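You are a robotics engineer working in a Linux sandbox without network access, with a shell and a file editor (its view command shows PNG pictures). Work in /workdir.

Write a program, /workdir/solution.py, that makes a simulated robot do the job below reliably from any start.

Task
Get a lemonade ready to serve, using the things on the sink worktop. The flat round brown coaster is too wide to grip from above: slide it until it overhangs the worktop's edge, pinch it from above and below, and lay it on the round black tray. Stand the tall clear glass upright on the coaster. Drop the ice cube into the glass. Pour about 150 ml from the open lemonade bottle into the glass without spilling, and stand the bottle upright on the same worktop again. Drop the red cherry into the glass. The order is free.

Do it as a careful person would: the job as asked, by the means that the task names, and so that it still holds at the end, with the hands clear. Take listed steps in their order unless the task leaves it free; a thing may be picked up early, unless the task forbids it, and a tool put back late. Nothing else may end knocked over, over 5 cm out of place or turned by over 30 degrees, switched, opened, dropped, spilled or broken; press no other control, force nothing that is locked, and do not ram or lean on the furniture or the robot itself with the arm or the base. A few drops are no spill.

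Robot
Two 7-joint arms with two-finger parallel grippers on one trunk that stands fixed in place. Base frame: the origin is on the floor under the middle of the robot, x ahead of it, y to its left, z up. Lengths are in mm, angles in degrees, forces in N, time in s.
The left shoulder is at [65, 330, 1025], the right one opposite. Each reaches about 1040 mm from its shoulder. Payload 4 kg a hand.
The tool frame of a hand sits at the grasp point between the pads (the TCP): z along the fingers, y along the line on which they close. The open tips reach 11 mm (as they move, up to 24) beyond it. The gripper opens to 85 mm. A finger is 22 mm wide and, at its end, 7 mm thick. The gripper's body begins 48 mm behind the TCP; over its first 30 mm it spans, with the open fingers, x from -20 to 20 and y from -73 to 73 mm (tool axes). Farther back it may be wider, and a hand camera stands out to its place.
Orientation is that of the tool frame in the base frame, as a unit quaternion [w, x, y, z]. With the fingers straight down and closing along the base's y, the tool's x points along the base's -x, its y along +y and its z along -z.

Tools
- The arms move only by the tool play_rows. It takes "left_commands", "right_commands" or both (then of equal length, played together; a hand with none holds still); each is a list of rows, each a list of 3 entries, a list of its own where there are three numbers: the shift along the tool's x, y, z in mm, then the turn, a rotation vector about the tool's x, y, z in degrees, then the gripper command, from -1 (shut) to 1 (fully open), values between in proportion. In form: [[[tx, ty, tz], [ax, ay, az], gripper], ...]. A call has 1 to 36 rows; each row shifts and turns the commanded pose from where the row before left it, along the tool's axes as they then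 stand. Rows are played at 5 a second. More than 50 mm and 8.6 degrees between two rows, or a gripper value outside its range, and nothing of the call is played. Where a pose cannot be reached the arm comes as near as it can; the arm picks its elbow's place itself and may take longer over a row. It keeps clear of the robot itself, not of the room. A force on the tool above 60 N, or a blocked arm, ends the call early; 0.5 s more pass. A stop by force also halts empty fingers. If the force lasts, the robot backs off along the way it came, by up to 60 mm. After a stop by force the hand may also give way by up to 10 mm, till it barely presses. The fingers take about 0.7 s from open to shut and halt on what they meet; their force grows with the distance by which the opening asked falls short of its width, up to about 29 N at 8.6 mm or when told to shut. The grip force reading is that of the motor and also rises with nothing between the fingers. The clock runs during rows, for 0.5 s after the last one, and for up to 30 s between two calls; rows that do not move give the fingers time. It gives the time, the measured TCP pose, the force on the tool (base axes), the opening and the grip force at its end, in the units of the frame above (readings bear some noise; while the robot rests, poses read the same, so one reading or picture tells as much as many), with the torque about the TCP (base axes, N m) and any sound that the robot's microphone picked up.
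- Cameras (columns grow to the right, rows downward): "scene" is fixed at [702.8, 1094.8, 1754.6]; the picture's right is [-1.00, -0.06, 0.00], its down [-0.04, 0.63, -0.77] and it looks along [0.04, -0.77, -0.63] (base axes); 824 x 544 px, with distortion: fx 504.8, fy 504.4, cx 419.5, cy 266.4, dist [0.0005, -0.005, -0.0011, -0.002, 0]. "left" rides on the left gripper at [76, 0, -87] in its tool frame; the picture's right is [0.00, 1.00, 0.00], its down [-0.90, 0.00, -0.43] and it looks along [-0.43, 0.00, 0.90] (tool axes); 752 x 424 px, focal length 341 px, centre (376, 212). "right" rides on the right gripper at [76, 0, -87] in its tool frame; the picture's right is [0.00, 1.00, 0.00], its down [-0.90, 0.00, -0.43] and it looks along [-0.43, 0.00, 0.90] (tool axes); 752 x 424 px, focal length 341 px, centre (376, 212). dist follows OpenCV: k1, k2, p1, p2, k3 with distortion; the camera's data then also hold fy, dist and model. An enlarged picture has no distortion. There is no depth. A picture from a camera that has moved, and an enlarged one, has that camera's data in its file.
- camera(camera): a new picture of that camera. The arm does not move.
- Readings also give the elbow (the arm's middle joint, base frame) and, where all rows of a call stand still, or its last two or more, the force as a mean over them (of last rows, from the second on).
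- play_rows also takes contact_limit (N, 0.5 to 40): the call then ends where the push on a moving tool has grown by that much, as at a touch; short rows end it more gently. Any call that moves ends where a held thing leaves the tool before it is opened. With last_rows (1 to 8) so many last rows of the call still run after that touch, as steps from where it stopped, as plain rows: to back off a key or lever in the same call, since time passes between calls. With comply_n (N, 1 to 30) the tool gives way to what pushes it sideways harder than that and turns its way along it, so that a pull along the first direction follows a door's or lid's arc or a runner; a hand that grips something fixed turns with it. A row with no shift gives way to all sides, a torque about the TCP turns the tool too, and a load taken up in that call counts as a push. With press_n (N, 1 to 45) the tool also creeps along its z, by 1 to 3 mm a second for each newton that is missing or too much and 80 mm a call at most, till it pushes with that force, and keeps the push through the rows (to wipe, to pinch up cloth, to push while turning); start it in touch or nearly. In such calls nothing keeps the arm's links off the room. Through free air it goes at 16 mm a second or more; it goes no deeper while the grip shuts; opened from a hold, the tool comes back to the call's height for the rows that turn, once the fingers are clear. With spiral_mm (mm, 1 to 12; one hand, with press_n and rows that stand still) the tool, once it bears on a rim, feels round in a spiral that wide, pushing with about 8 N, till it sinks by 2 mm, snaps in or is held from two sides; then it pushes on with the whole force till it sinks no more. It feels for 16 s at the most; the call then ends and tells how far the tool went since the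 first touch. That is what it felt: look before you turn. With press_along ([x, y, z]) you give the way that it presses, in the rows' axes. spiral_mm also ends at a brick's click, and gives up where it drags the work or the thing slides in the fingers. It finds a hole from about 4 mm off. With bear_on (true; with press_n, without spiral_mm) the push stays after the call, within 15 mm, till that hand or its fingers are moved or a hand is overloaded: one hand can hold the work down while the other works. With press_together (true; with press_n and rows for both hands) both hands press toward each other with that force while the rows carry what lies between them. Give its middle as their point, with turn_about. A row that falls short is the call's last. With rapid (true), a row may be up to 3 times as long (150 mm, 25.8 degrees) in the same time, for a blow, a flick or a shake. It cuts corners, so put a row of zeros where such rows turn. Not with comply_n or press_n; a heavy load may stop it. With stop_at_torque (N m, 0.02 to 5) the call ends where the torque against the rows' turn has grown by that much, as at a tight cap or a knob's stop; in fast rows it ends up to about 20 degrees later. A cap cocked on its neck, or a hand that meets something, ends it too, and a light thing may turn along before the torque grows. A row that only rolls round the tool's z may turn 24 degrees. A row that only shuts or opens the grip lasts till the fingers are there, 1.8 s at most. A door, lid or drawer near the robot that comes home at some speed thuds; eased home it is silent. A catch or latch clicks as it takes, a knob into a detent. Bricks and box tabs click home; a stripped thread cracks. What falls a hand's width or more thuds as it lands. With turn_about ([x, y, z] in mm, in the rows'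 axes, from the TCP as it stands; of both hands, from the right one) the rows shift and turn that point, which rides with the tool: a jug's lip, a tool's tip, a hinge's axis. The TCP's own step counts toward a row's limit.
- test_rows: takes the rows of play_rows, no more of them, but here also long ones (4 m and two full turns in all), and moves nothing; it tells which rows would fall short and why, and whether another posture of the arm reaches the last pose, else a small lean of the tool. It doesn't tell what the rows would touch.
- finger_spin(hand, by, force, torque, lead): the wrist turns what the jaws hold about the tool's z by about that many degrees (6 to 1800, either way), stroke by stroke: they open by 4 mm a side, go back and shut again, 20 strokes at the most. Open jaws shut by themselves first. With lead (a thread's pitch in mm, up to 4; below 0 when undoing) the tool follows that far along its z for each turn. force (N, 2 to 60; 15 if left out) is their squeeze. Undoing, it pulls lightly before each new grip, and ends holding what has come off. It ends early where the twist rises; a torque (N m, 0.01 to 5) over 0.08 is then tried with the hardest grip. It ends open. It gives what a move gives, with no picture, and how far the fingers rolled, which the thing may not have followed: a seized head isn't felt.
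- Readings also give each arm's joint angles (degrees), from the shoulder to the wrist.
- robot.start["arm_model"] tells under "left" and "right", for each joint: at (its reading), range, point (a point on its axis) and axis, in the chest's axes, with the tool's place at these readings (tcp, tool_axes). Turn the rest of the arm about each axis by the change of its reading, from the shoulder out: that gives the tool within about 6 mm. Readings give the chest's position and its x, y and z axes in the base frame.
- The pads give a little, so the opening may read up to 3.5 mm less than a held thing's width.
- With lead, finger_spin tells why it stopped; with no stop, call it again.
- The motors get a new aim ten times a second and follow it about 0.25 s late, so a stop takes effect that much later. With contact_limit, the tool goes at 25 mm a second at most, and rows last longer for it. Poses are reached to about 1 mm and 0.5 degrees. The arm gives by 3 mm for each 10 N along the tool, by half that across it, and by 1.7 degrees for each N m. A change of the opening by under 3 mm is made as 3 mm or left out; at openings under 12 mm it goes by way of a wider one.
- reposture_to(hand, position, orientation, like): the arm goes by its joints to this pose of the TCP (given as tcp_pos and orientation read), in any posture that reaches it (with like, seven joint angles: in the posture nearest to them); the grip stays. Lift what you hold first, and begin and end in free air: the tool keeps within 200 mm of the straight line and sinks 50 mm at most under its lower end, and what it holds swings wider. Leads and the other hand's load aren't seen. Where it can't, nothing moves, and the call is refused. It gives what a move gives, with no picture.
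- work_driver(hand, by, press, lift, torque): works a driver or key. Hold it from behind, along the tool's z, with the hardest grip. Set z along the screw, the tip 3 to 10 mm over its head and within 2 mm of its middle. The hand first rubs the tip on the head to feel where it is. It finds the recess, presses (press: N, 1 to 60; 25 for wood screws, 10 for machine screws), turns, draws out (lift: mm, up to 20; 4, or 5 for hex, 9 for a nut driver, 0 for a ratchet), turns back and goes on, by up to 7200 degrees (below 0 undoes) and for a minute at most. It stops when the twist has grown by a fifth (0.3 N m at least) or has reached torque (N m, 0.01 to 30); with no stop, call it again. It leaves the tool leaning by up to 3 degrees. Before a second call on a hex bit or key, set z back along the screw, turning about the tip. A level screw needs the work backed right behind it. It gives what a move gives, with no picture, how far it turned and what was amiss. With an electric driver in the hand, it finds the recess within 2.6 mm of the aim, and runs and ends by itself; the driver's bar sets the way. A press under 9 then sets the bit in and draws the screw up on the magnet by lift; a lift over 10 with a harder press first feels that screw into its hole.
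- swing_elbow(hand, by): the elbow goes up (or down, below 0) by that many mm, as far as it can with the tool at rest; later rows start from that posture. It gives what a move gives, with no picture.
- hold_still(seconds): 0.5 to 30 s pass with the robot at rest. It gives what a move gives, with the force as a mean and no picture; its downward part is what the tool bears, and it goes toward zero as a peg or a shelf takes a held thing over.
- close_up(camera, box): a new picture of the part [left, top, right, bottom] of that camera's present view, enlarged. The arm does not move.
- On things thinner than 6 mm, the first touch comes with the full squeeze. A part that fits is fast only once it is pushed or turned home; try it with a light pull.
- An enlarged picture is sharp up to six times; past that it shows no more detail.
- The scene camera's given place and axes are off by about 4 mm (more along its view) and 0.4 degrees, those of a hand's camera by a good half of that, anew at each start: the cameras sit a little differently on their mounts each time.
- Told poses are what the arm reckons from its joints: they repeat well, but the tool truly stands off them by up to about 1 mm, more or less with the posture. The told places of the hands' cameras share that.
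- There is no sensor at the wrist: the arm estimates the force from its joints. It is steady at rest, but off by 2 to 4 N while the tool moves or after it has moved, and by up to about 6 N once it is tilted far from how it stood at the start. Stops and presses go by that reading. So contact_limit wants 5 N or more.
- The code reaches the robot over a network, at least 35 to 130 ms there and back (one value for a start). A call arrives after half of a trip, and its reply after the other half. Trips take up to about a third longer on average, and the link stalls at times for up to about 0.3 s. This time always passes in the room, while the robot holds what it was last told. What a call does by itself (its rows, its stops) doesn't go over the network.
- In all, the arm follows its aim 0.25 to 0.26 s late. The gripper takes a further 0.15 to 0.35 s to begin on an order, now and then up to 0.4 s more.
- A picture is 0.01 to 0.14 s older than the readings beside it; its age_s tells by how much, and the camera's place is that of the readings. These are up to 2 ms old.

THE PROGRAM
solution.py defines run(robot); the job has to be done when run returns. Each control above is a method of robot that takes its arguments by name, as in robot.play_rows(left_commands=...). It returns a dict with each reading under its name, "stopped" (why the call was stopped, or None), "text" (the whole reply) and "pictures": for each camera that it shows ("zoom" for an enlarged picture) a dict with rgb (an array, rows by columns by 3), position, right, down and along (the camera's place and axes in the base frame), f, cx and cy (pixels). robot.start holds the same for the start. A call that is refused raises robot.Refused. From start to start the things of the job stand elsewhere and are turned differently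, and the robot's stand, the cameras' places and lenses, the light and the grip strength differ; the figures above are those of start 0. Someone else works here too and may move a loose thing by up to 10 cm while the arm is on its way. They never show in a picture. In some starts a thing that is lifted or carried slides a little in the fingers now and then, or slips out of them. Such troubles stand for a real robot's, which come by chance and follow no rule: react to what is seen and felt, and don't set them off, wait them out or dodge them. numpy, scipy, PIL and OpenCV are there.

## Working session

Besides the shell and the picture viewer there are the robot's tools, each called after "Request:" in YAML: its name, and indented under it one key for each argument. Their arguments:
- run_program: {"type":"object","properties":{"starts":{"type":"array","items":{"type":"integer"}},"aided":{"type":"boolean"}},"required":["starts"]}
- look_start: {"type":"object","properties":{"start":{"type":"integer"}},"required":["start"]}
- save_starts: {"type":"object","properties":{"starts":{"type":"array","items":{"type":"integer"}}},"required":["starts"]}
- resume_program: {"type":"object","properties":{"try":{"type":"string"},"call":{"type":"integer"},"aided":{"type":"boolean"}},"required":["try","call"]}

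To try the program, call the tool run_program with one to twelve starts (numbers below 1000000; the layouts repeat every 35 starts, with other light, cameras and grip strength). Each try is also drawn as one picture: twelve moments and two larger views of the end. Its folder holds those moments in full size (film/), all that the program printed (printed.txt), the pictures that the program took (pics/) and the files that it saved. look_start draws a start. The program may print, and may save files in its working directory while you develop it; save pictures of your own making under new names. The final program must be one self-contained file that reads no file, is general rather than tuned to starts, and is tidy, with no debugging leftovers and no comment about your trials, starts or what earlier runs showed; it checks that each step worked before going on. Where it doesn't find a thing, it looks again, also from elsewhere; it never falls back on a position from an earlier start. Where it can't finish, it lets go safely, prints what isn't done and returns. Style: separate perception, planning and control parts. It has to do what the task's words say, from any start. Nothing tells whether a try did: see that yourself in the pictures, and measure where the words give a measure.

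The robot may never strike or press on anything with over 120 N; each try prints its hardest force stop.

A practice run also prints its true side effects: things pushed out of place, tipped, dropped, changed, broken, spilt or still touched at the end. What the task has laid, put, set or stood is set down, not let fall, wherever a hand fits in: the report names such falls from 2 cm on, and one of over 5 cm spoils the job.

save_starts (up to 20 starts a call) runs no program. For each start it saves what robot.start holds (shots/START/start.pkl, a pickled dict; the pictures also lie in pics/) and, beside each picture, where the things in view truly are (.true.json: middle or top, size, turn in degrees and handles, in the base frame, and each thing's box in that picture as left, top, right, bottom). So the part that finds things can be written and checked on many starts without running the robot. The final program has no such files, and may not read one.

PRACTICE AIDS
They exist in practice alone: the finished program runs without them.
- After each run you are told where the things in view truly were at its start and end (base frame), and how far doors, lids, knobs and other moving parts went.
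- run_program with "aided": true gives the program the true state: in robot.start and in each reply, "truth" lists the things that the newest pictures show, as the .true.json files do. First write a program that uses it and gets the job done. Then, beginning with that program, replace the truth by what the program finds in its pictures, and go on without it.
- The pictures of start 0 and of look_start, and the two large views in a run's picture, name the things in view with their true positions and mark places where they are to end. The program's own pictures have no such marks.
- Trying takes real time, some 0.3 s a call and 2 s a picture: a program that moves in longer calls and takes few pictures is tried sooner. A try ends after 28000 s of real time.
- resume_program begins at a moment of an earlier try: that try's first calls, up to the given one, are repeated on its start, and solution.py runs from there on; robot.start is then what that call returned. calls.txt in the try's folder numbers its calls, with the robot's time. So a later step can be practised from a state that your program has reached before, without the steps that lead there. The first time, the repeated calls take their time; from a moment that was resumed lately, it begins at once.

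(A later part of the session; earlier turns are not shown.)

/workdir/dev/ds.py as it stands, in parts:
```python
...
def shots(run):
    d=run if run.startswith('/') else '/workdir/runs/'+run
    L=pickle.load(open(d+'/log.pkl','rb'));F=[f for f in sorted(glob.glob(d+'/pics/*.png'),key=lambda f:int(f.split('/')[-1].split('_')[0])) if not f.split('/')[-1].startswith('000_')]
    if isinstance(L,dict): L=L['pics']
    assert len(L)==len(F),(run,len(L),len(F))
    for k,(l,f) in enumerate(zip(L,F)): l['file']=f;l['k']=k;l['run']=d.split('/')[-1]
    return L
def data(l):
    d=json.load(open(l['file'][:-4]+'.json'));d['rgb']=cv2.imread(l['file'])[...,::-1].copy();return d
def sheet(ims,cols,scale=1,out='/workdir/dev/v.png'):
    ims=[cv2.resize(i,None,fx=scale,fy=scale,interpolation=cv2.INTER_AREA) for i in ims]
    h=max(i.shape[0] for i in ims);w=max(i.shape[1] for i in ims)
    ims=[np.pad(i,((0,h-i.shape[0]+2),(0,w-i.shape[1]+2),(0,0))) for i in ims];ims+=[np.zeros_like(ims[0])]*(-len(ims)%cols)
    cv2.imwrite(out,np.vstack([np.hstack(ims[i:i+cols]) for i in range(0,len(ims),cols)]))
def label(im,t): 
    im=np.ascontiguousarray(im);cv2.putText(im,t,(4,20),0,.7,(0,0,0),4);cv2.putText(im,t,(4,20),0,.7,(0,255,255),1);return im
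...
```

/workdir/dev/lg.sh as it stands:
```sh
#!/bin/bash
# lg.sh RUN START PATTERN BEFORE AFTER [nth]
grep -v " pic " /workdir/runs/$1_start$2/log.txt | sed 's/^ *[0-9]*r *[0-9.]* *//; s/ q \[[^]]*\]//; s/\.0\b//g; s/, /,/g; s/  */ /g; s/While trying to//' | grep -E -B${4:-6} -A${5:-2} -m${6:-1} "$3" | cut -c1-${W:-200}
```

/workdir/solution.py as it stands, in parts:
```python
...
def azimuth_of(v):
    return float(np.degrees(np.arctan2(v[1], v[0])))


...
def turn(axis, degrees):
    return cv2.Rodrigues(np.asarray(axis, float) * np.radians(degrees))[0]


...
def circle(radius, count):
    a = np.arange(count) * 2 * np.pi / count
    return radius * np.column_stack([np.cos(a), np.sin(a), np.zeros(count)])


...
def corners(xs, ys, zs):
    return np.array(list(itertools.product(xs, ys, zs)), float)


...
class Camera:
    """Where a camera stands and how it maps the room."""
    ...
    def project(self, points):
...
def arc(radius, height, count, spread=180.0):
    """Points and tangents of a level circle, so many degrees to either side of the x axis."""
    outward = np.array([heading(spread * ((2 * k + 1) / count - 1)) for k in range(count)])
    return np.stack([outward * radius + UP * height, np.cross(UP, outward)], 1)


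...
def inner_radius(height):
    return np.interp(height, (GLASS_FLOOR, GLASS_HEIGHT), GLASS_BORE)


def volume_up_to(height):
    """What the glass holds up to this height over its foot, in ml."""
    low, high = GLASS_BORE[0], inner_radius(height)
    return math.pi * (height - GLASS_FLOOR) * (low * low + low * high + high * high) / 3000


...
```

View /workdir/dev/v.png

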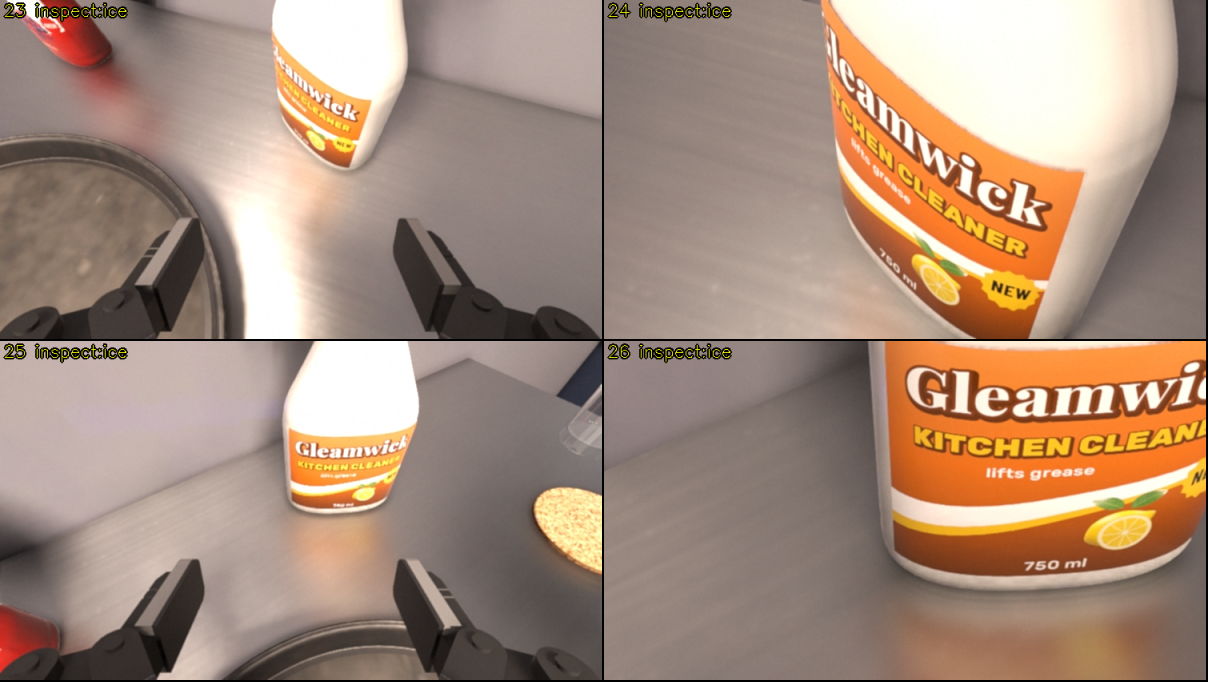

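```bash
cd /workdir && cat src/20_picture.py src/22_patterns.py src/26_pour_sight.py
```

```text
# ======================================================================
# Perception
# ======================================================================

class Camera:
    """Where a camera stands and how it maps the room."""

    def __init__(self, data):
        self.position = np.array(data["position"], float)
        self.axes = np.array([data["right"], data["down"], data["along"]], float)
        self.focal = np.float32([data["f"], data.get("fy", data["f"])])
        self.centre = np.float32([data["cx"], data["cy"]])
        self.dist = np.float32(data.get("dist", np.zeros(5)))
        self.size = np.array(data["rgb"].shape[1::-1])

    def project(self, points):
        offsets = (np.asarray(points) - self.position).astype(np.float32)
        seen = (offsets.reshape(-1, 3) @ self.axes.T.astype(np.float32)).reshape(offsets.shape)
        depth = np.maximum(seen[..., 2], 1.0)
        x, y = seen[..., 0] / depth, seen[..., 1] / depth
        if self.dist.any():
            k1, k2, p1, p2, k3 = self.dist
            r = np.minimum(x * x + y * y, 2.0)
            bulge = 1 + r * (k1 + r * (k2 + r * k3))
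            x, y = (x * bulge + 2 * p1 * x * y + p2 * (r + 2 * x * x),
                    y * bulge + 2 * p2 * x * y + p1 * (r + 2 * y * y))
        (fx, fy), (cx, cy) = self.focal, self.centre
        return np.stack([x * fx + cx, y * fy + cy], -1)

    def pixel_size(self, points):
        """Millimetres per pixel at points."""
        return np.maximum((points - self.position) @ self.axes[2], 1.0) / self.focal[0]

    def in_frame(self, pose):
        """The same view, with the camera's place given in another frame."""
        other = copy.copy(self)
        other.position, other.axes = pose.local(self.position), self.axes @ pose.R
        return other

    def box_around(self, points):
        """The part of the picture, in its own proportions, that holds these points."""
        pixels = np.clip(self.project(points), 0, self.size)
        share = np.clip((np.ptp(pixels, axis=0) / self.size).max(), 1 / 6, 1.0)
        corner = np.clip((pixels.min(0) + pixels.max(0) - share * self.size) / 2, 0, (1 - share) * self.size)
        return [int(value) for value in (*corner, *(corner + share * self.size))]


class Picture(Camera):
    """A picture and the maps that are derived from it."""

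    def __init__(self, data, hidden=()):
        """hidden: the corners of bodies that are known to block the view."""
        super().__init__(data)
        self.rgb = data["rgb"]
        logs = self.logs()
        self.free = self.masked(np.ones(logs.shape[:2], np.float32), hidden)
        gx, gy = (cv2.Scharr(logs, cv2.CV_32F, *order) / 32 for order in ((1, 0), (0, 1)))
        squares = np.dstack([(gx * gx - gy * gy).mean(2), (2 * gx * gy).mean(2), (gx * gx + gy * gy).mean(2)])
        squares *= cv2.erode(self.free, np.ones((5, 5)))[..., None]
        energy = cv2.GaussianBlur(squares[..., 2], (0, 0), min(self.focal[0] / 200, 8.0))
        grain = max(4 * float(np.median(energy[self.free > 0])), 2e-5)
        hues = logs[..., :2] - logs[..., 1:]
        hues -= np.median(hues[self.free > 0], 0)
        self.tints = cv2.pyrDown(np.dstack([hues, np.abs(hues).sum(2), np.log1p(energy / grain)]))
        self.edge_maps = list(self.edges(squares, grain))

    def logs(self):
        return np.log(cv2.GaussianBlur(self.rgb.astype(np.float32), (0, 0), 0.7) + 25.0)

    @staticmethod
    def edges(squares, grain):
        """Ever coarser maps of the doubled direction of lines, as long as each line stands out (0 to 1)."""
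        near = cv2.GaussianBlur(squares, (0, 0), 0.9)
        for level in range(4):
            around = cv2.GaussianBlur(near[..., 2], (0, 0), 3.0)
            yield near[..., :2] / (0.7 * near[..., 2] + 0.6 * around + grain * 0.5 ** (level / 2))[..., None]
            near = cv2.GaussianBlur(cv2.pyrDown(near), (0, 0), 0.5)

    def masked(self, mask, bodies):
        for body in bodies:
            ahead = body[(body - self.position) @ self.axes[2] > 10]
            if len(ahead) > 2:
                outline = cv2.convexHull(np.clip(self.project(ahead), -30000, 30000).astype(np.int32))
                cv2.fillConvexPoly(mask, outline, 0.0)
        return mask

    def without(self, bodies, beyond=None):
        """The same picture without the parts that show these bodies, or that lie beyond an area."""
        other = copy.copy(self)
        other.free = self.masked(self.free.copy(), bodies)
        if beyond is not None:
            other.free *= 1 - self.masked(np.ones_like(self.free), [beyond])
        return other

    @staticmethod
    def sample(image, pixels):
        """The values of a map at these pixels; zero outside of it."""
        flat = pixels.reshape(-1, 2)
        padded = np.zeros((-(-len(flat) // 1024) * 1024, 2), np.float32)
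        padded[:len(flat)] = flat
        values = cv2.remap(image, padded.reshape(-1, 1024, 2), None, cv2.INTER_LINEAR)
        return values.reshape(len(padded), -1)[:len(flat)].reshape(pixels.shape[:-1] + image.shape[2:])

    def shows(self, points):
        return self.sample(self.free, self.project(points))

    def tint(self, points, weights):
        """A weighted sum of redness, yellowness, saturation and texture at the points, and whether they are in view."""
        pixels = self.project(points)
        return self.sample(self.tints, pixels / 2) @ np.float32(weights), self.sample(self.free, pixels)

    def support(self, points, tangents, tolerance):
        """How well a line in the picture runs along each tangent, within so many mm of its point."""
        pixels = self.project(points)
        along = self.project(points + tangents) - pixels
        a, b = along[..., 0], along[..., 1]
        width = tolerance / np.median(self.pixel_size(points.reshape(-1, 3)[::7]))
        level = int(np.clip(round(math.log2(width)), 0, 3))
        found = self.sample(self.edge_maps[level], pixels / 2 ** level)
        return (found[..., 0] * (b * b - a * a) - found[..., 1] * 2 * a * b) / (a * a + b * b + 1e-12)


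def arc(radius, height, count, spread=180.0):
    """Points and tangents of a level circle, so many degrees to either side of the x axis."""
    outward = np.array([heading(spread * ((2 * k + 1) / count - 1)) for k in range(count)])
    return np.stack([outward * radius + UP * height, np.cross(UP, outward)], 1)


def flanks(profile, count):
    """Points and tangents of both sides of a round body with this profile of radii and heights."""
    lines = []
    for (r0, z0), (r1, z1) in zip(profile, profile[1:]):
        for side, share in itertools.product((1, -1), (np.arange(count) + 0.5) / count):
            step = np.array([0.0, side * (r1 - r0), z1 - z0])
            lines.append([np.array([0.0, side * r0, z0]) + share * step, unit(step)])
    return np.array(lines)


def rings(count, *sizes, spread=180.0):
    return np.vstack([arc(radius, height, count, spread)[:, 0] for radius, height in sizes])


def weighted_mean(values, weights):
    return (values * weights).sum(-1) / (weights.sum(-1) + 1e-3)


@dataclass
class Pattern:
    """How a thing looks. Points are given from the middle of its foot, with x toward the camera."""
    lines: np.ndarray             # points and tangents of its edges
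    tint: tuple = None            # weights of the tints by which it stands out, scaled to give about 1
    inside: np.ndarray = None     # points that have this colour
    outside: np.ndarray = None    # points beside it, which have not
    faces: np.ndarray = None      # for a thing that is not round: the normal of the face that shows each edge

    def match(self, picture, places, tolerance):
        """Per place: how well the picture agrees with the pattern (up to 1), and how much of it is in view."""
        toward = unit((picture.position - places) * [1, 1, 0] + 1e-6)
        axes = np.stack([toward, np.cross(UP, toward), np.broadcast_to(UP, toward.shape)], 1)
        if self.faces is not None:
            axes = np.eye(3)
        points = places[:, None] + self.lines[:, 0] @ axes
        facing = 1.0 if self.faces is None else (picture.position - places) @ self.faces.T > 0
        seen = picture.shows(points) * facing
        score = weighted_mean(picture.support(points, self.lines[:, 1] @ axes, tolerance), seen)
        if self.tint:
            within = weighted_mean(*picture.tint(places[:, None] + self.inside @ axes, self.tint))
            beside, shown = picture.tint(places[:, None] + self.outside @ axes, self.tint)
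            usual = weighted_mean(beside, shown)
            contrast = within - usual - weighted_mean(np.abs(beside - usual[:, None]), shown)
            score = np.sqrt(np.maximum(score, 0) * np.maximum(np.tanh(contrast), 0)) * (shown.mean(1) > 0.3)
        return score, seen.sum(1) / (seen * 0 + facing).sum(1)

    def score(self, pictures, places, tolerance):
        """The agreement of all pictures that show each place."""
        total, weight = np.zeros((2, len(places)))
        probes = self.lines[::len(self.lines) // 4, 0]
        for picture in pictures:
            in_view = np.flatnonzero(picture.shows(places[:, None] + probes).any(1))
            for part in np.split(in_view, range(2000, len(in_view), 2000)) if len(in_view) else ():
                score, seen = self.match(picture, places[part], tolerance)
                total[part] += score * seen ** 2
                weight[part] += seen ** 2
        return total / (weight + 0.2)


def cube_pattern(yaw):
    """The outline of the ice cube, and the lines that its refraction shows at half its height."""
    half, lines, faces = ICE_SIDE / 2 - 0.3, [], []
    for quarter in range(0, 360, 90):
        out, along = heading(yaw + quarter), heading(yaw + quarter + 90)
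        for height, count, face in ((ICE_HEIGHT - 1, 2, UP), (ICE_HEIGHT / 2 + 0.5, 5, UP), (1.0, 3, out)):
            lines += [[half * out + (16 * (k + 0.5) / count - 8) * along + UP * height, along] for k in range(count)]
            faces += [face] * count
    return Pattern(np.array(lines), (0, -1.5, 0, 1.2), rings(8, (7, 12), (14, 12)), rings(16, (36, 12)),
                   np.array(faces))


ICE_YAWS = np.arange(0.0, 90.0, 7.5)
PATTERNS = {  # for each thing, one pattern for each way in which it may be turned
    "tray": [Pattern(np.vstack([arc(172, 20.5, 44), arc(158.5, 6, 20)]))],
    "coaster": [Pattern(arc(COASTER_RADIUS, 5, 32))],
    "glass": [Pattern(np.vstack([arc(31, 149.3, 40), arc(30, 3, 4, 60), flanks([(29.5, 15), (30.5, 140)], 7)]))],
    "bottle": [Pattern(np.vstack([arc(32, 60.5, 12, 75), arc(33, 123, 12, 75), arc(15.5, 217, 12, 100),
                                  flanks([(32, 62), (30, 95), (33, 123), (31, 150), (12, 208)], 3)]), (0, 2.5, 0, 0),
                       rings(8, (32, 63), (33, 120), (15.5, 217), spread=70),
                       np.vstack([rings(6, (32, 50), (15, 205), spread=60), flanks([(42, 70), (42, 125)], 4)[:, 0]]))],
    "ice": [cube_pattern(yaw) for yaw in ICE_YAWS],
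    "cherry": [Pattern(arc(CHERRY_RADIUS, CHERRY_RADIUS, 12), (2.5, 0, 0, 0), rings(6, (3, 10), (7, 10)),
                       rings(12, (18, 10)))],
    "cap": [Pattern(np.vstack([arc(16, 16, 12), flanks([(16, 2), (16, 14)], 2)]), (0, 2, 0, 0),
                    rings(6, (6, 16), (13, 14)), rings(12, (32, 8)))],
}


@dataclass
class Sighting:
    score: float
    place: np.ndarray
    variant: int = 0


def grid(centre, reach, step):
    """Points of a level square around a centre, in rows and columns."""
    offsets = np.arange(-round(reach / step), round(reach / step) + 1) * step
    x, y = np.meshgrid(offsets, offsets, indexing="ij")
    return centre + np.stack([x, y, np.zeros_like(x)], -1)


def best_of(patterns, pictures, places, tolerance):
    scores = np.array([pattern.score(pictures, places, tolerance) for pattern in patterns])
    variant, index = np.unravel_index(scores.argmax(), scores.shape)
    return Sighting(float(scores.max()), places[index], int(variant))


def sharpen(patterns, pictures, place, reach, tolerance):
    """The best fit near a place, to a fraction of a millimetre."""
    rough = best_of(patterns, pictures, grid(place, reach, reach / 3).reshape(-1, 3), max(tolerance, reach / 3))
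    if reach > 2.5:
        return sharpen(patterns, pictures, rough.place, reach / 3, tolerance)
    return rough


def candidates(patterns, pictures, places, step, allowed=True, count=6):
    """The likeliest places in a grid."""
    flat, allowed = places.reshape(-1, 3), np.broadcast_to(allowed, places.shape[:2])
    scores = np.full(allowed.shape, -1.0)
    scores[allowed] = np.max([p.score(pictures, flat[allowed.ravel()], 0.7 * step) for p in patterns[::4]], 0)
    peaks = np.flatnonzero((scores == ndimage.maximum_filter(scores, 5)) & allowed)
    return flat[peaks[np.argsort(-scores.ravel()[peaks])[:count]]]


def inner_radius(height):
    return np.interp(height, (GLASS_FLOOR, GLASS_HEIGHT), GLASS_BORE)


def volume_up_to(height):
    """What the glass holds up to this height over its foot, in ml."""
    low, high = GLASS_BORE[0], inner_radius(height)
    return math.pi * (height - GLASS_FLOOR) * (low * low + low * high + high * high) / 3000


class Gauge:
    """Reads the level in the glass for a camera that stands still: the lemonade changes the look of the far wall."""

    HEIGHTS = np.arange(10.0, 145.0, 0.5)
    WET = 0.022    # the change in relative brightness from which the wall counts as wet

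    def __init__(self, picture, glass, filled):
        """filled: the ml that are in the glass already."""
        far = -arc(1.0, 0.0, 31, 60)[:, 0] @ turn(UP, azimuth_of(picture.position - glass)).T
        heights = self.HEIGHTS[:, None, None]
        self.pixels = picture.project(glass + inner_radius(heights) * far + heights * UP)
        self.open = np.array([filled == 0 or volume_up_to(height) > filled for height in self.HEIGHTS])
        self.dry, self.has_risen = [self.wall(picture)], False

    def wall(self, picture):
        return picture.sample(picture.logs(), self.pixels)

    def read(self, picture):
        """The ml up to the surface; None if it is not seen to have risen."""
        wall = self.wall(picture)
        change = wall - np.array(self.dry)
        change -= np.median(change[:, self.HEIGHTS > 105], (1, 2), keepdims=True)
        strength = np.percentile(np.abs(change).mean(3).min(0), 25, axis=1)
        wet = np.cumsum(np.clip(strength / self.WET - 1, -1, 1) * self.open)
        if wet.max() >= 8:
            self.has_risen = True
            return volume_up_to(max(GLASS_FLOOR, self.HEIGHTS[wet.argmax()]))
        if not self.has_risen:
            self.dry.append(wall)
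        return None


NECK = Pattern(np.vstack([arc(15.5, 217, 20), arc(MOUTH_RADIUS - 1, BOTTLE_HEIGHT, 12),
                          flanks([(28, 162), (13, 205)], 5)]),
               (0, 4.0, 0, 0), rings(12, (14.5, 217)), rings(12, (21, 217), (8, 200)))


def find_neck(picture, pose, hold, sideways):
    """How far the held bottle's neck is off its place: along the bottle, and up to so far along the fingers."""
    bottle = picture.in_frame(Pose(pose.place(hold.foot), pose.R @ hold.upright.T))
    shifts = np.array([along * UP + across * heading(hold.azimuth) for along in np.arange(-60.0, 31.0)
                       for across in np.arange(-sideways, sideways + 1.0)])
    return best_of([NECK], [bottle], shifts, 1.5)
```

```bash
cd /workdir && grep -h "look .*:tray" runs/012_*/log.txt runs/011_*/log.txt 2>/dev/null | awk '{print $4,$5,$7 $8 $9}' | tr '\n' ';'; python3 - <<'E'
import sys;sys.path.insert(0,'dev')
from ds import *
ims=[]
for s in (8,0,13,29):
    L=shots('012_start%d'%s);l=[l for l in L if l['tag']=='lay_coaster:tray'][0];ims.append(label(cv2.imread(l['file']),str(s)))
sheet(ims,2,.8)
E
```

```text
0.70 0.16 [-3,-2,0];0.27 0.23 [7,-1,0];0.31 0.22 [1,0,0];0.31 0.23 [-1,0,0];0.74 0.36 [1,3,0];0.30 0.20 [-3,-1,0];0.71 0.41 [1,4,0];0.29 0.22 [3,-1,0];0.22 0.18 [1,1,0];0.20 0.19 [1,2,0];0.20 0.20 [1,2,0];0.21 0.19 [2,2,0];0.28 0.22 [-2,12,0];
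```

View /workdir/dev/v.png

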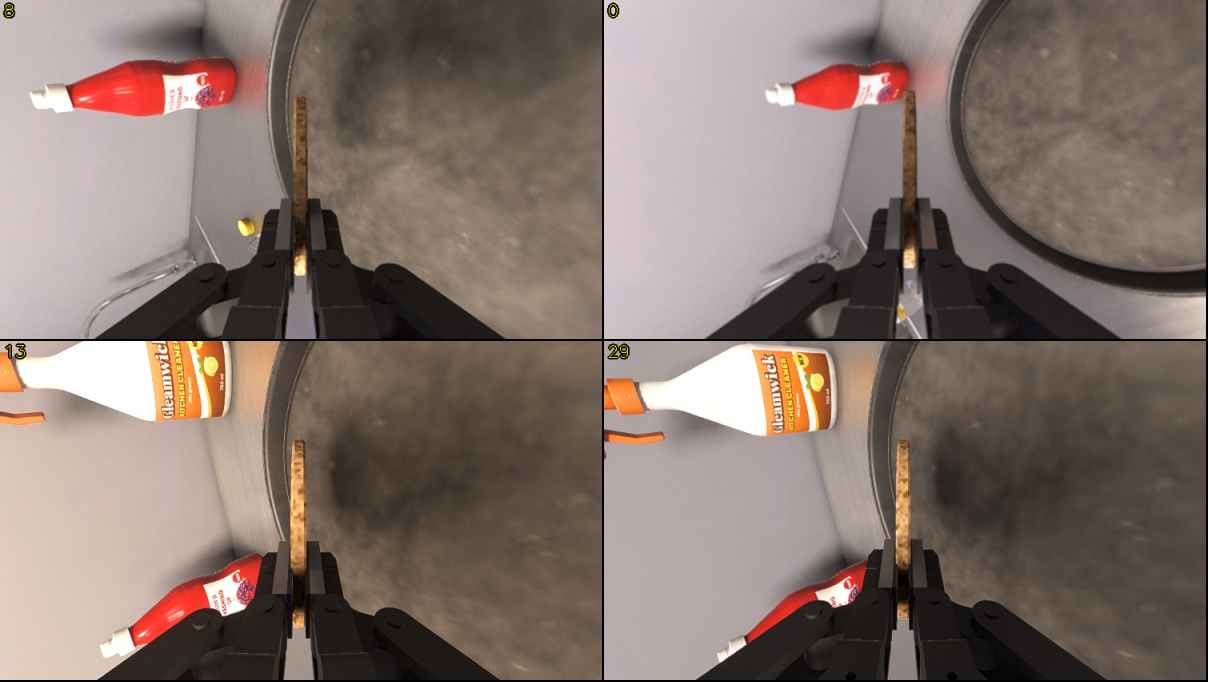

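```bash
cd /workdir && for s in 3 5 26; do echo "== $s"; W=170 dev/lg.sh 012 $s "coaster on the tray:.*(gone|left|stopped)" 4 2 2; done; for f in runs/012_*/log.txt; do echo $f $(grep -h "truth:" $f | sed 's/\.0\b//g; s/, /,/g; s/ *truth: //; s/ tilt.*//' | grep -v "^cherry" | awk 'NR<9' | tr '\n' ';'); done | cut -c10-420
```

```text
== 3
129.3 r play 1 [445,-508,913] F [1,1,0] w 6 35.9 
137.1 r play 32 [696,-59,1169] F [0,0,0] w 6 36 coaster[0,1,-3] t40 
 look 31 lay_coaster:tray 0.71 0.41 err [1,4,0]
141.1 r play 16 [696,-60,1000] F [-1,0,1] w 0 27.5 coaster[1,14,-47] t0 stopped in row 15 (right hand): the held thing left the tool; the commanded pose is now the measur
 lay the coaster on the tray: the right hand was stopped: stopped in row 15 (right hand): the held thing left the tool; the commanded pose is now the measured one.
142.5 r play 1 [696,-60,999] F [0,0,1] w 30.8 0.1 
148 r play 22 [595,-45,1006] F [1,3,0] w 85.2 0 
== 5
147.4 l play 9 [431,-215,913] F [0,2,-2] w 50.5 0.2 
149.4 l play 7 [446,-218,914] F [0,3,-1] w 50.5 0 
151.6 l play 1 [446,-218,913] F [0,3,-1] w 6 28.6 
156.7 l play 21 [700,60,1049] F [-1,0,-1] w 0 21.9 coaster[61,-11,-90] t8 
 lay the coaster on the tray: the left hand was stopped: its load is gone.
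 truth: coaster [795,35,928] -> [800,33,917] tilt 0
157.8 l play 1 [699,61,1048] F [0,0,-2] w 30.8 0.1 
== 26
158.3 r play 1 [120,-579,912] F [-2,0,2] w 5.9 34.2 
165 r play 29 [553,-522,1174] F [0,-2,1] w 5.9 34.2 coaster[3,6,-4] t40 
 look 37 lay_coaster:tray 0.74 0.36 err [1,3,0]
168 r play 16 [552,-522,1060] F [1,-1,0] w 0 26.4 coaster[-56,-24,-106] t0 stopped in row 10 (right hand): the held thing left the tool; the commanded pose is now the mea
 lay the coaster on the tray: the right hand was stopped: stopped in row 10 (right hand): the held thing left the tool; the commanded pose is now the measured one.
169.4 r play 1 [552,-522,1060] F [1,-2,0] w 30.8 0 
173.7 r play 9 [480,-393,1001] F [1,-4,2] w 85 0 
start0/log.txt coaster [642,-441,913] -> [544,-442,913];coaster [785,55,951] -> [781,54,946];coaster [781,54,946] -> [773,49,917];
start13/log.txt coaster [544,-241,913] -> [489,-242,913];coaster [733,144,948] -> [730,145,944];coaster [730,145,944] -> [722,148,917];
start15/log.txt coaster [711,-321,913] -> [490,-321,913];coaster [733,-1,951] -> [729,1,945];coaster [729,1,945] -> [721,6,917];coaster [718,5,917] -> [709,6,917];tray [717,-2,922] -> [708,-1,922];glass [718,8,995] -> [709,9,995];
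start21/log.txt coaster [621,-270,913] -> [494,-269,913];coaster [734,42,951] -> [731,44,945];coaster [731,44,945] -> [723,48,917];
start26/log.txt coaster [407,-810,913] -> [178,-584,913];coaster [536,-526,917] -> [428,-615,917];tray [580,-509,922] -> [470,-598,922];glass [537,-525,995] -> [428,-614,995];coaster [428,-615,917] -> [336,-694,917];tray [470,-598,922] -> [378,-676,922];glass [428,-614,995] -> [336,-692,995];
start29/log.txt coaster [635,-285,913] -> [492,-284,913];coaster [731,94,951] -> [727,95,945];coaster [727,95,945] -> [718,98,917];
start3/log.txt coaster [534,-479,913] -> [492,-479,913];ice [729,-25,1093] -> [734,-19,947];ice [734,-19,947] -> [728,-25,948];ice [728,-26,949] -> [723,-33,953];ice [723,-33,954] -> [722,-33,959];ice [722,-33,959] -> [722,-33,964];ice [722,-33,969] -> [723,-33,974];ice [724,-33,975] -> [726,-27,977];
start32/log.txt coaster [620,-307,913] -> [494,-306,913];coaster [733,47,952] -> [729,48,945];coaster [729,48,945] -> [721,51,917];
start5/log.txt coaster [624,-229,913] -> [493,-227,913];coaster [795,35,928] -> [800,33,917];bottle [518,432,1027] -> [519,437,1026];
start8/log.txt coaster [647,-214,913] -> [489,-211,913];coaster [731,53,951] -> [727,52,945];coaster [727,52,945] -> [720,47,917];
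```

```bash
cd /workdir && for s in 0 3 5 8 13 15 29 32; do echo "$s: $(grep -h "   pour " runs/012_start$s/log.txt | awk '{printf "%s@%s=%s%s ", (NR==1?0:int($4-t)),$6,$8,($9=="True"?"":"?"); if(NR==1)t=$4}' | sed -E 's/([0-9]+@[0-9.]+=0\? )+([0-9]+@[0-9.]+=0\? )/\2/')"; done; ls runs/012_start3; grep -il "ml" runs/012_start3/*.txt
```

```text
0: 26@83.0=0? 27@84.0=20 28@85.0=29 29@86.0=46 30@86.5=64 31@87.1=83 32@87.6=97 33@88.2=114 33@88.3=117 33@88.3=119 33@88.2=123 39@60.0=119 43@86.2=121 44@87.2=121 45@88.2=126 46@88.7=133 46@88.6=136 51@60.0=133 55@86.6=133 56@87.6=136 58@88.1=143 62@60.0=135 74@61.0=135? 75@62.0=135? 77@63.0=135? 78@64.0=135? 79@65.0=135? 80@66.0=135? 81@67.0=135? 83@68.0=135? 84@69.0=135? 85@70.0=135? 86@71.0=135? 87@72.0=135? 88@73.0=135? 89@74.0=135? 90@75.0=135? 92@76.0=135? 93@77.0=135? 94@78.0=135? 95@79.0=135? 96@80.0=135? 97@81.0=135? 99@82.0=135? 100@83.0=135? 101@84.0=135? 102@85.0=135? 103@86.0=135? 104@87.0=135? 106@88.0=135? 107@89.0=150 111@60.0=146 
3: 28@87.0=0? 30@88.0=18 31@89.0=56 32@89.5=69 33@90.1=83 34@90.8=98 35@91.3=111 35@91.5=116 35@91.5=121 35@91.4=124 41@60.0=124 45@89.4=124 47@90.4=126 48@91.1=128 49@92.0=138 54@60.0=145 
5: 22@81.0=0? 23@82.0=91 24@83.0=21 25@84.0=37 26@84.6=57 27@85.1=72 28@85.7=86 29@86.3=100 30@86.9=113 30@87.0=117 30@87.0=121 30@86.9=122 30@86.8=125 36@60.0=114 39@84.8=113 41@85.8=110 42@86.8=110 43@87.8=117 44@88.2=145 48@60.0=151 
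8: 22@82.0=0? 23@83.0=17 24@84.0=31 25@84.7=49 26@85.2=65 27@85.7=81 28@86.3=95 29@86.9=107 30@87.3=122 30@87.1=126 35@60.0=126 39@85.1=110 40@86.1=110 41@87.1=123 41@87.4=127 41@87.3=131 46@60.0=119 49@85.3=123 50@85.9=118 51@86.9=119 53@87.9=138 57@60.0=137 
13: 23@83.0=0? 24@84.0=13 25@85.0=24 26@85.8=43 27@86.4=64 28@86.9=85 29@87.4=98 30@88.1=112 30@88.3=116 30@88.4=119 30@88.3=123 35@60.0=122 39@86.3=111 40@87.3=112 41@88.3=125 41@88.1=123 41@88.1=125 42@87.9=135 42@87.9=135 42@87.8=136 47@60.0=131 51@85.8=131 52@86.8=130 53@87.8=131 54@88.5=141 58@60.0=137 
15: 26@84.0=0? 27@85.0=10 28@86.0=21 29@86.7=37 30@87.3=55 31@87.8=75 32@88.4=87 33@89.1=102 35@89.6=117 35@89.6=121 35@89.5=123 40@60.0=123 44@87.5=122 45@88.5=126 46@89.0=126 47@90.0=140 52@60.0=141 
29: 23@85.0=0? 24@86.0=18 25@87.0=31 26@88.0=54 27@88.5=79 28@89.1=91 29@89.6=105 30@90.0=122 30@89.9=126 34@60.0=121 38@87.9=122 39@88.9=122 40@89.9=125 41@90.6=131 41@90.8=138 46@60.0=136 50@88.8=151 55@60.0=137 
32: 26@85.0=0? 27@86.0=18 28@87.0=24 29@88.0=46 30@88.5=64 31@89.1=81 33@89.6=96 34@90.2=112 35@90.4=125 35@90.3=126 35@90.2=127 40@60.0=125 44@88.2=117 46@89.2=117 47@90.2=122 48@90.7=127 49@91.1=135 49@91.0=136 54@60.0=147 
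calls.txt
film
film.png
log.pkl
log.txt
pics
printed.txt
solution.py
runs/012_start3/printed.txt
```

```bash
cd /workdir && grep -h "   pour " runs/012_start8/log.txt | awk '{printf "%s:%s@%s ", $2,$8,$6}' | tr ' ' '\n' | tail -22 | tr '\n' ' '; cat > dev/t_lv.py <<'E'
import sys;sys.path.insert(0,'/workdir/dev');sys.path.insert(0,'/workdir')
from ds import *
import solution as S
def crop(l,marks=(100,125,150,175),top=110):
    d=data(l);c=S.Camera(d);im=d['rgb'][...,::-1].copy();g=l['glass'];t=l['truth'].get('glass')
    far=-S.arc(1.,0,31,90)[:,0]@S.turn(S.UP,S.azimuth_of(c.position-g)).T
    hs=np.arange(14,145,.25);vs=[S.volume_up_to(h) for h in hs]
    for v in marks:
        h=np.interp(v,vs,hs);px=c.project(g+S.inner_radius(h)*far+h*S.UP)
        for k in (0,15,30): cv2.circle(im,tuple(int(round(x)) for x in px[k]),1,(255,0,0) if v!=150 else (0,0,255),-1)
    b=c.project(g+S.corners((-38,38),(-38,38),(0,top)));m=c.project(g+S.UP*top/2);w=int(np.ptp(b[:,0])*.4)
    return im[max(0,int(b[:,1].min())):int(b[:,1].max()),max(0,int(m[0])-w):int(m[0])+w]
if __name__=='__main__':
    L=shots(sys.argv[1]);sheet([label(cv2.resize(crop(L[int(k)]),None,fx=2,fy=2,interpolation=cv2.INTER_CUBIC),'%s %.0f'%(k,L[int(k)]['angle'])) for k in sys.argv[3:]],int(sys.argv[2]))
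E
```

```text
194:0@82.0 195:17@83.0 196:31@84.0 197:49@84.7 198:65@85.2 199:81@85.7 200:95@86.3 201:107@86.9 202:122@87.3 203:126@87.1 204:126@60.0 205:110@85.1 206:110@86.1 207:123@87.1 208:127@87.4 209:131@87.3 210:119@60.0 211:123@85.3 212:118@85.9 213:119@86.9 214:138@87.9 215:137@60.0 
```

```bash
cd /workdir && python3 dev/t_lv.py 012_start8 4 190 203 204 205 209 210 214 215
```

```text
(no output)
```

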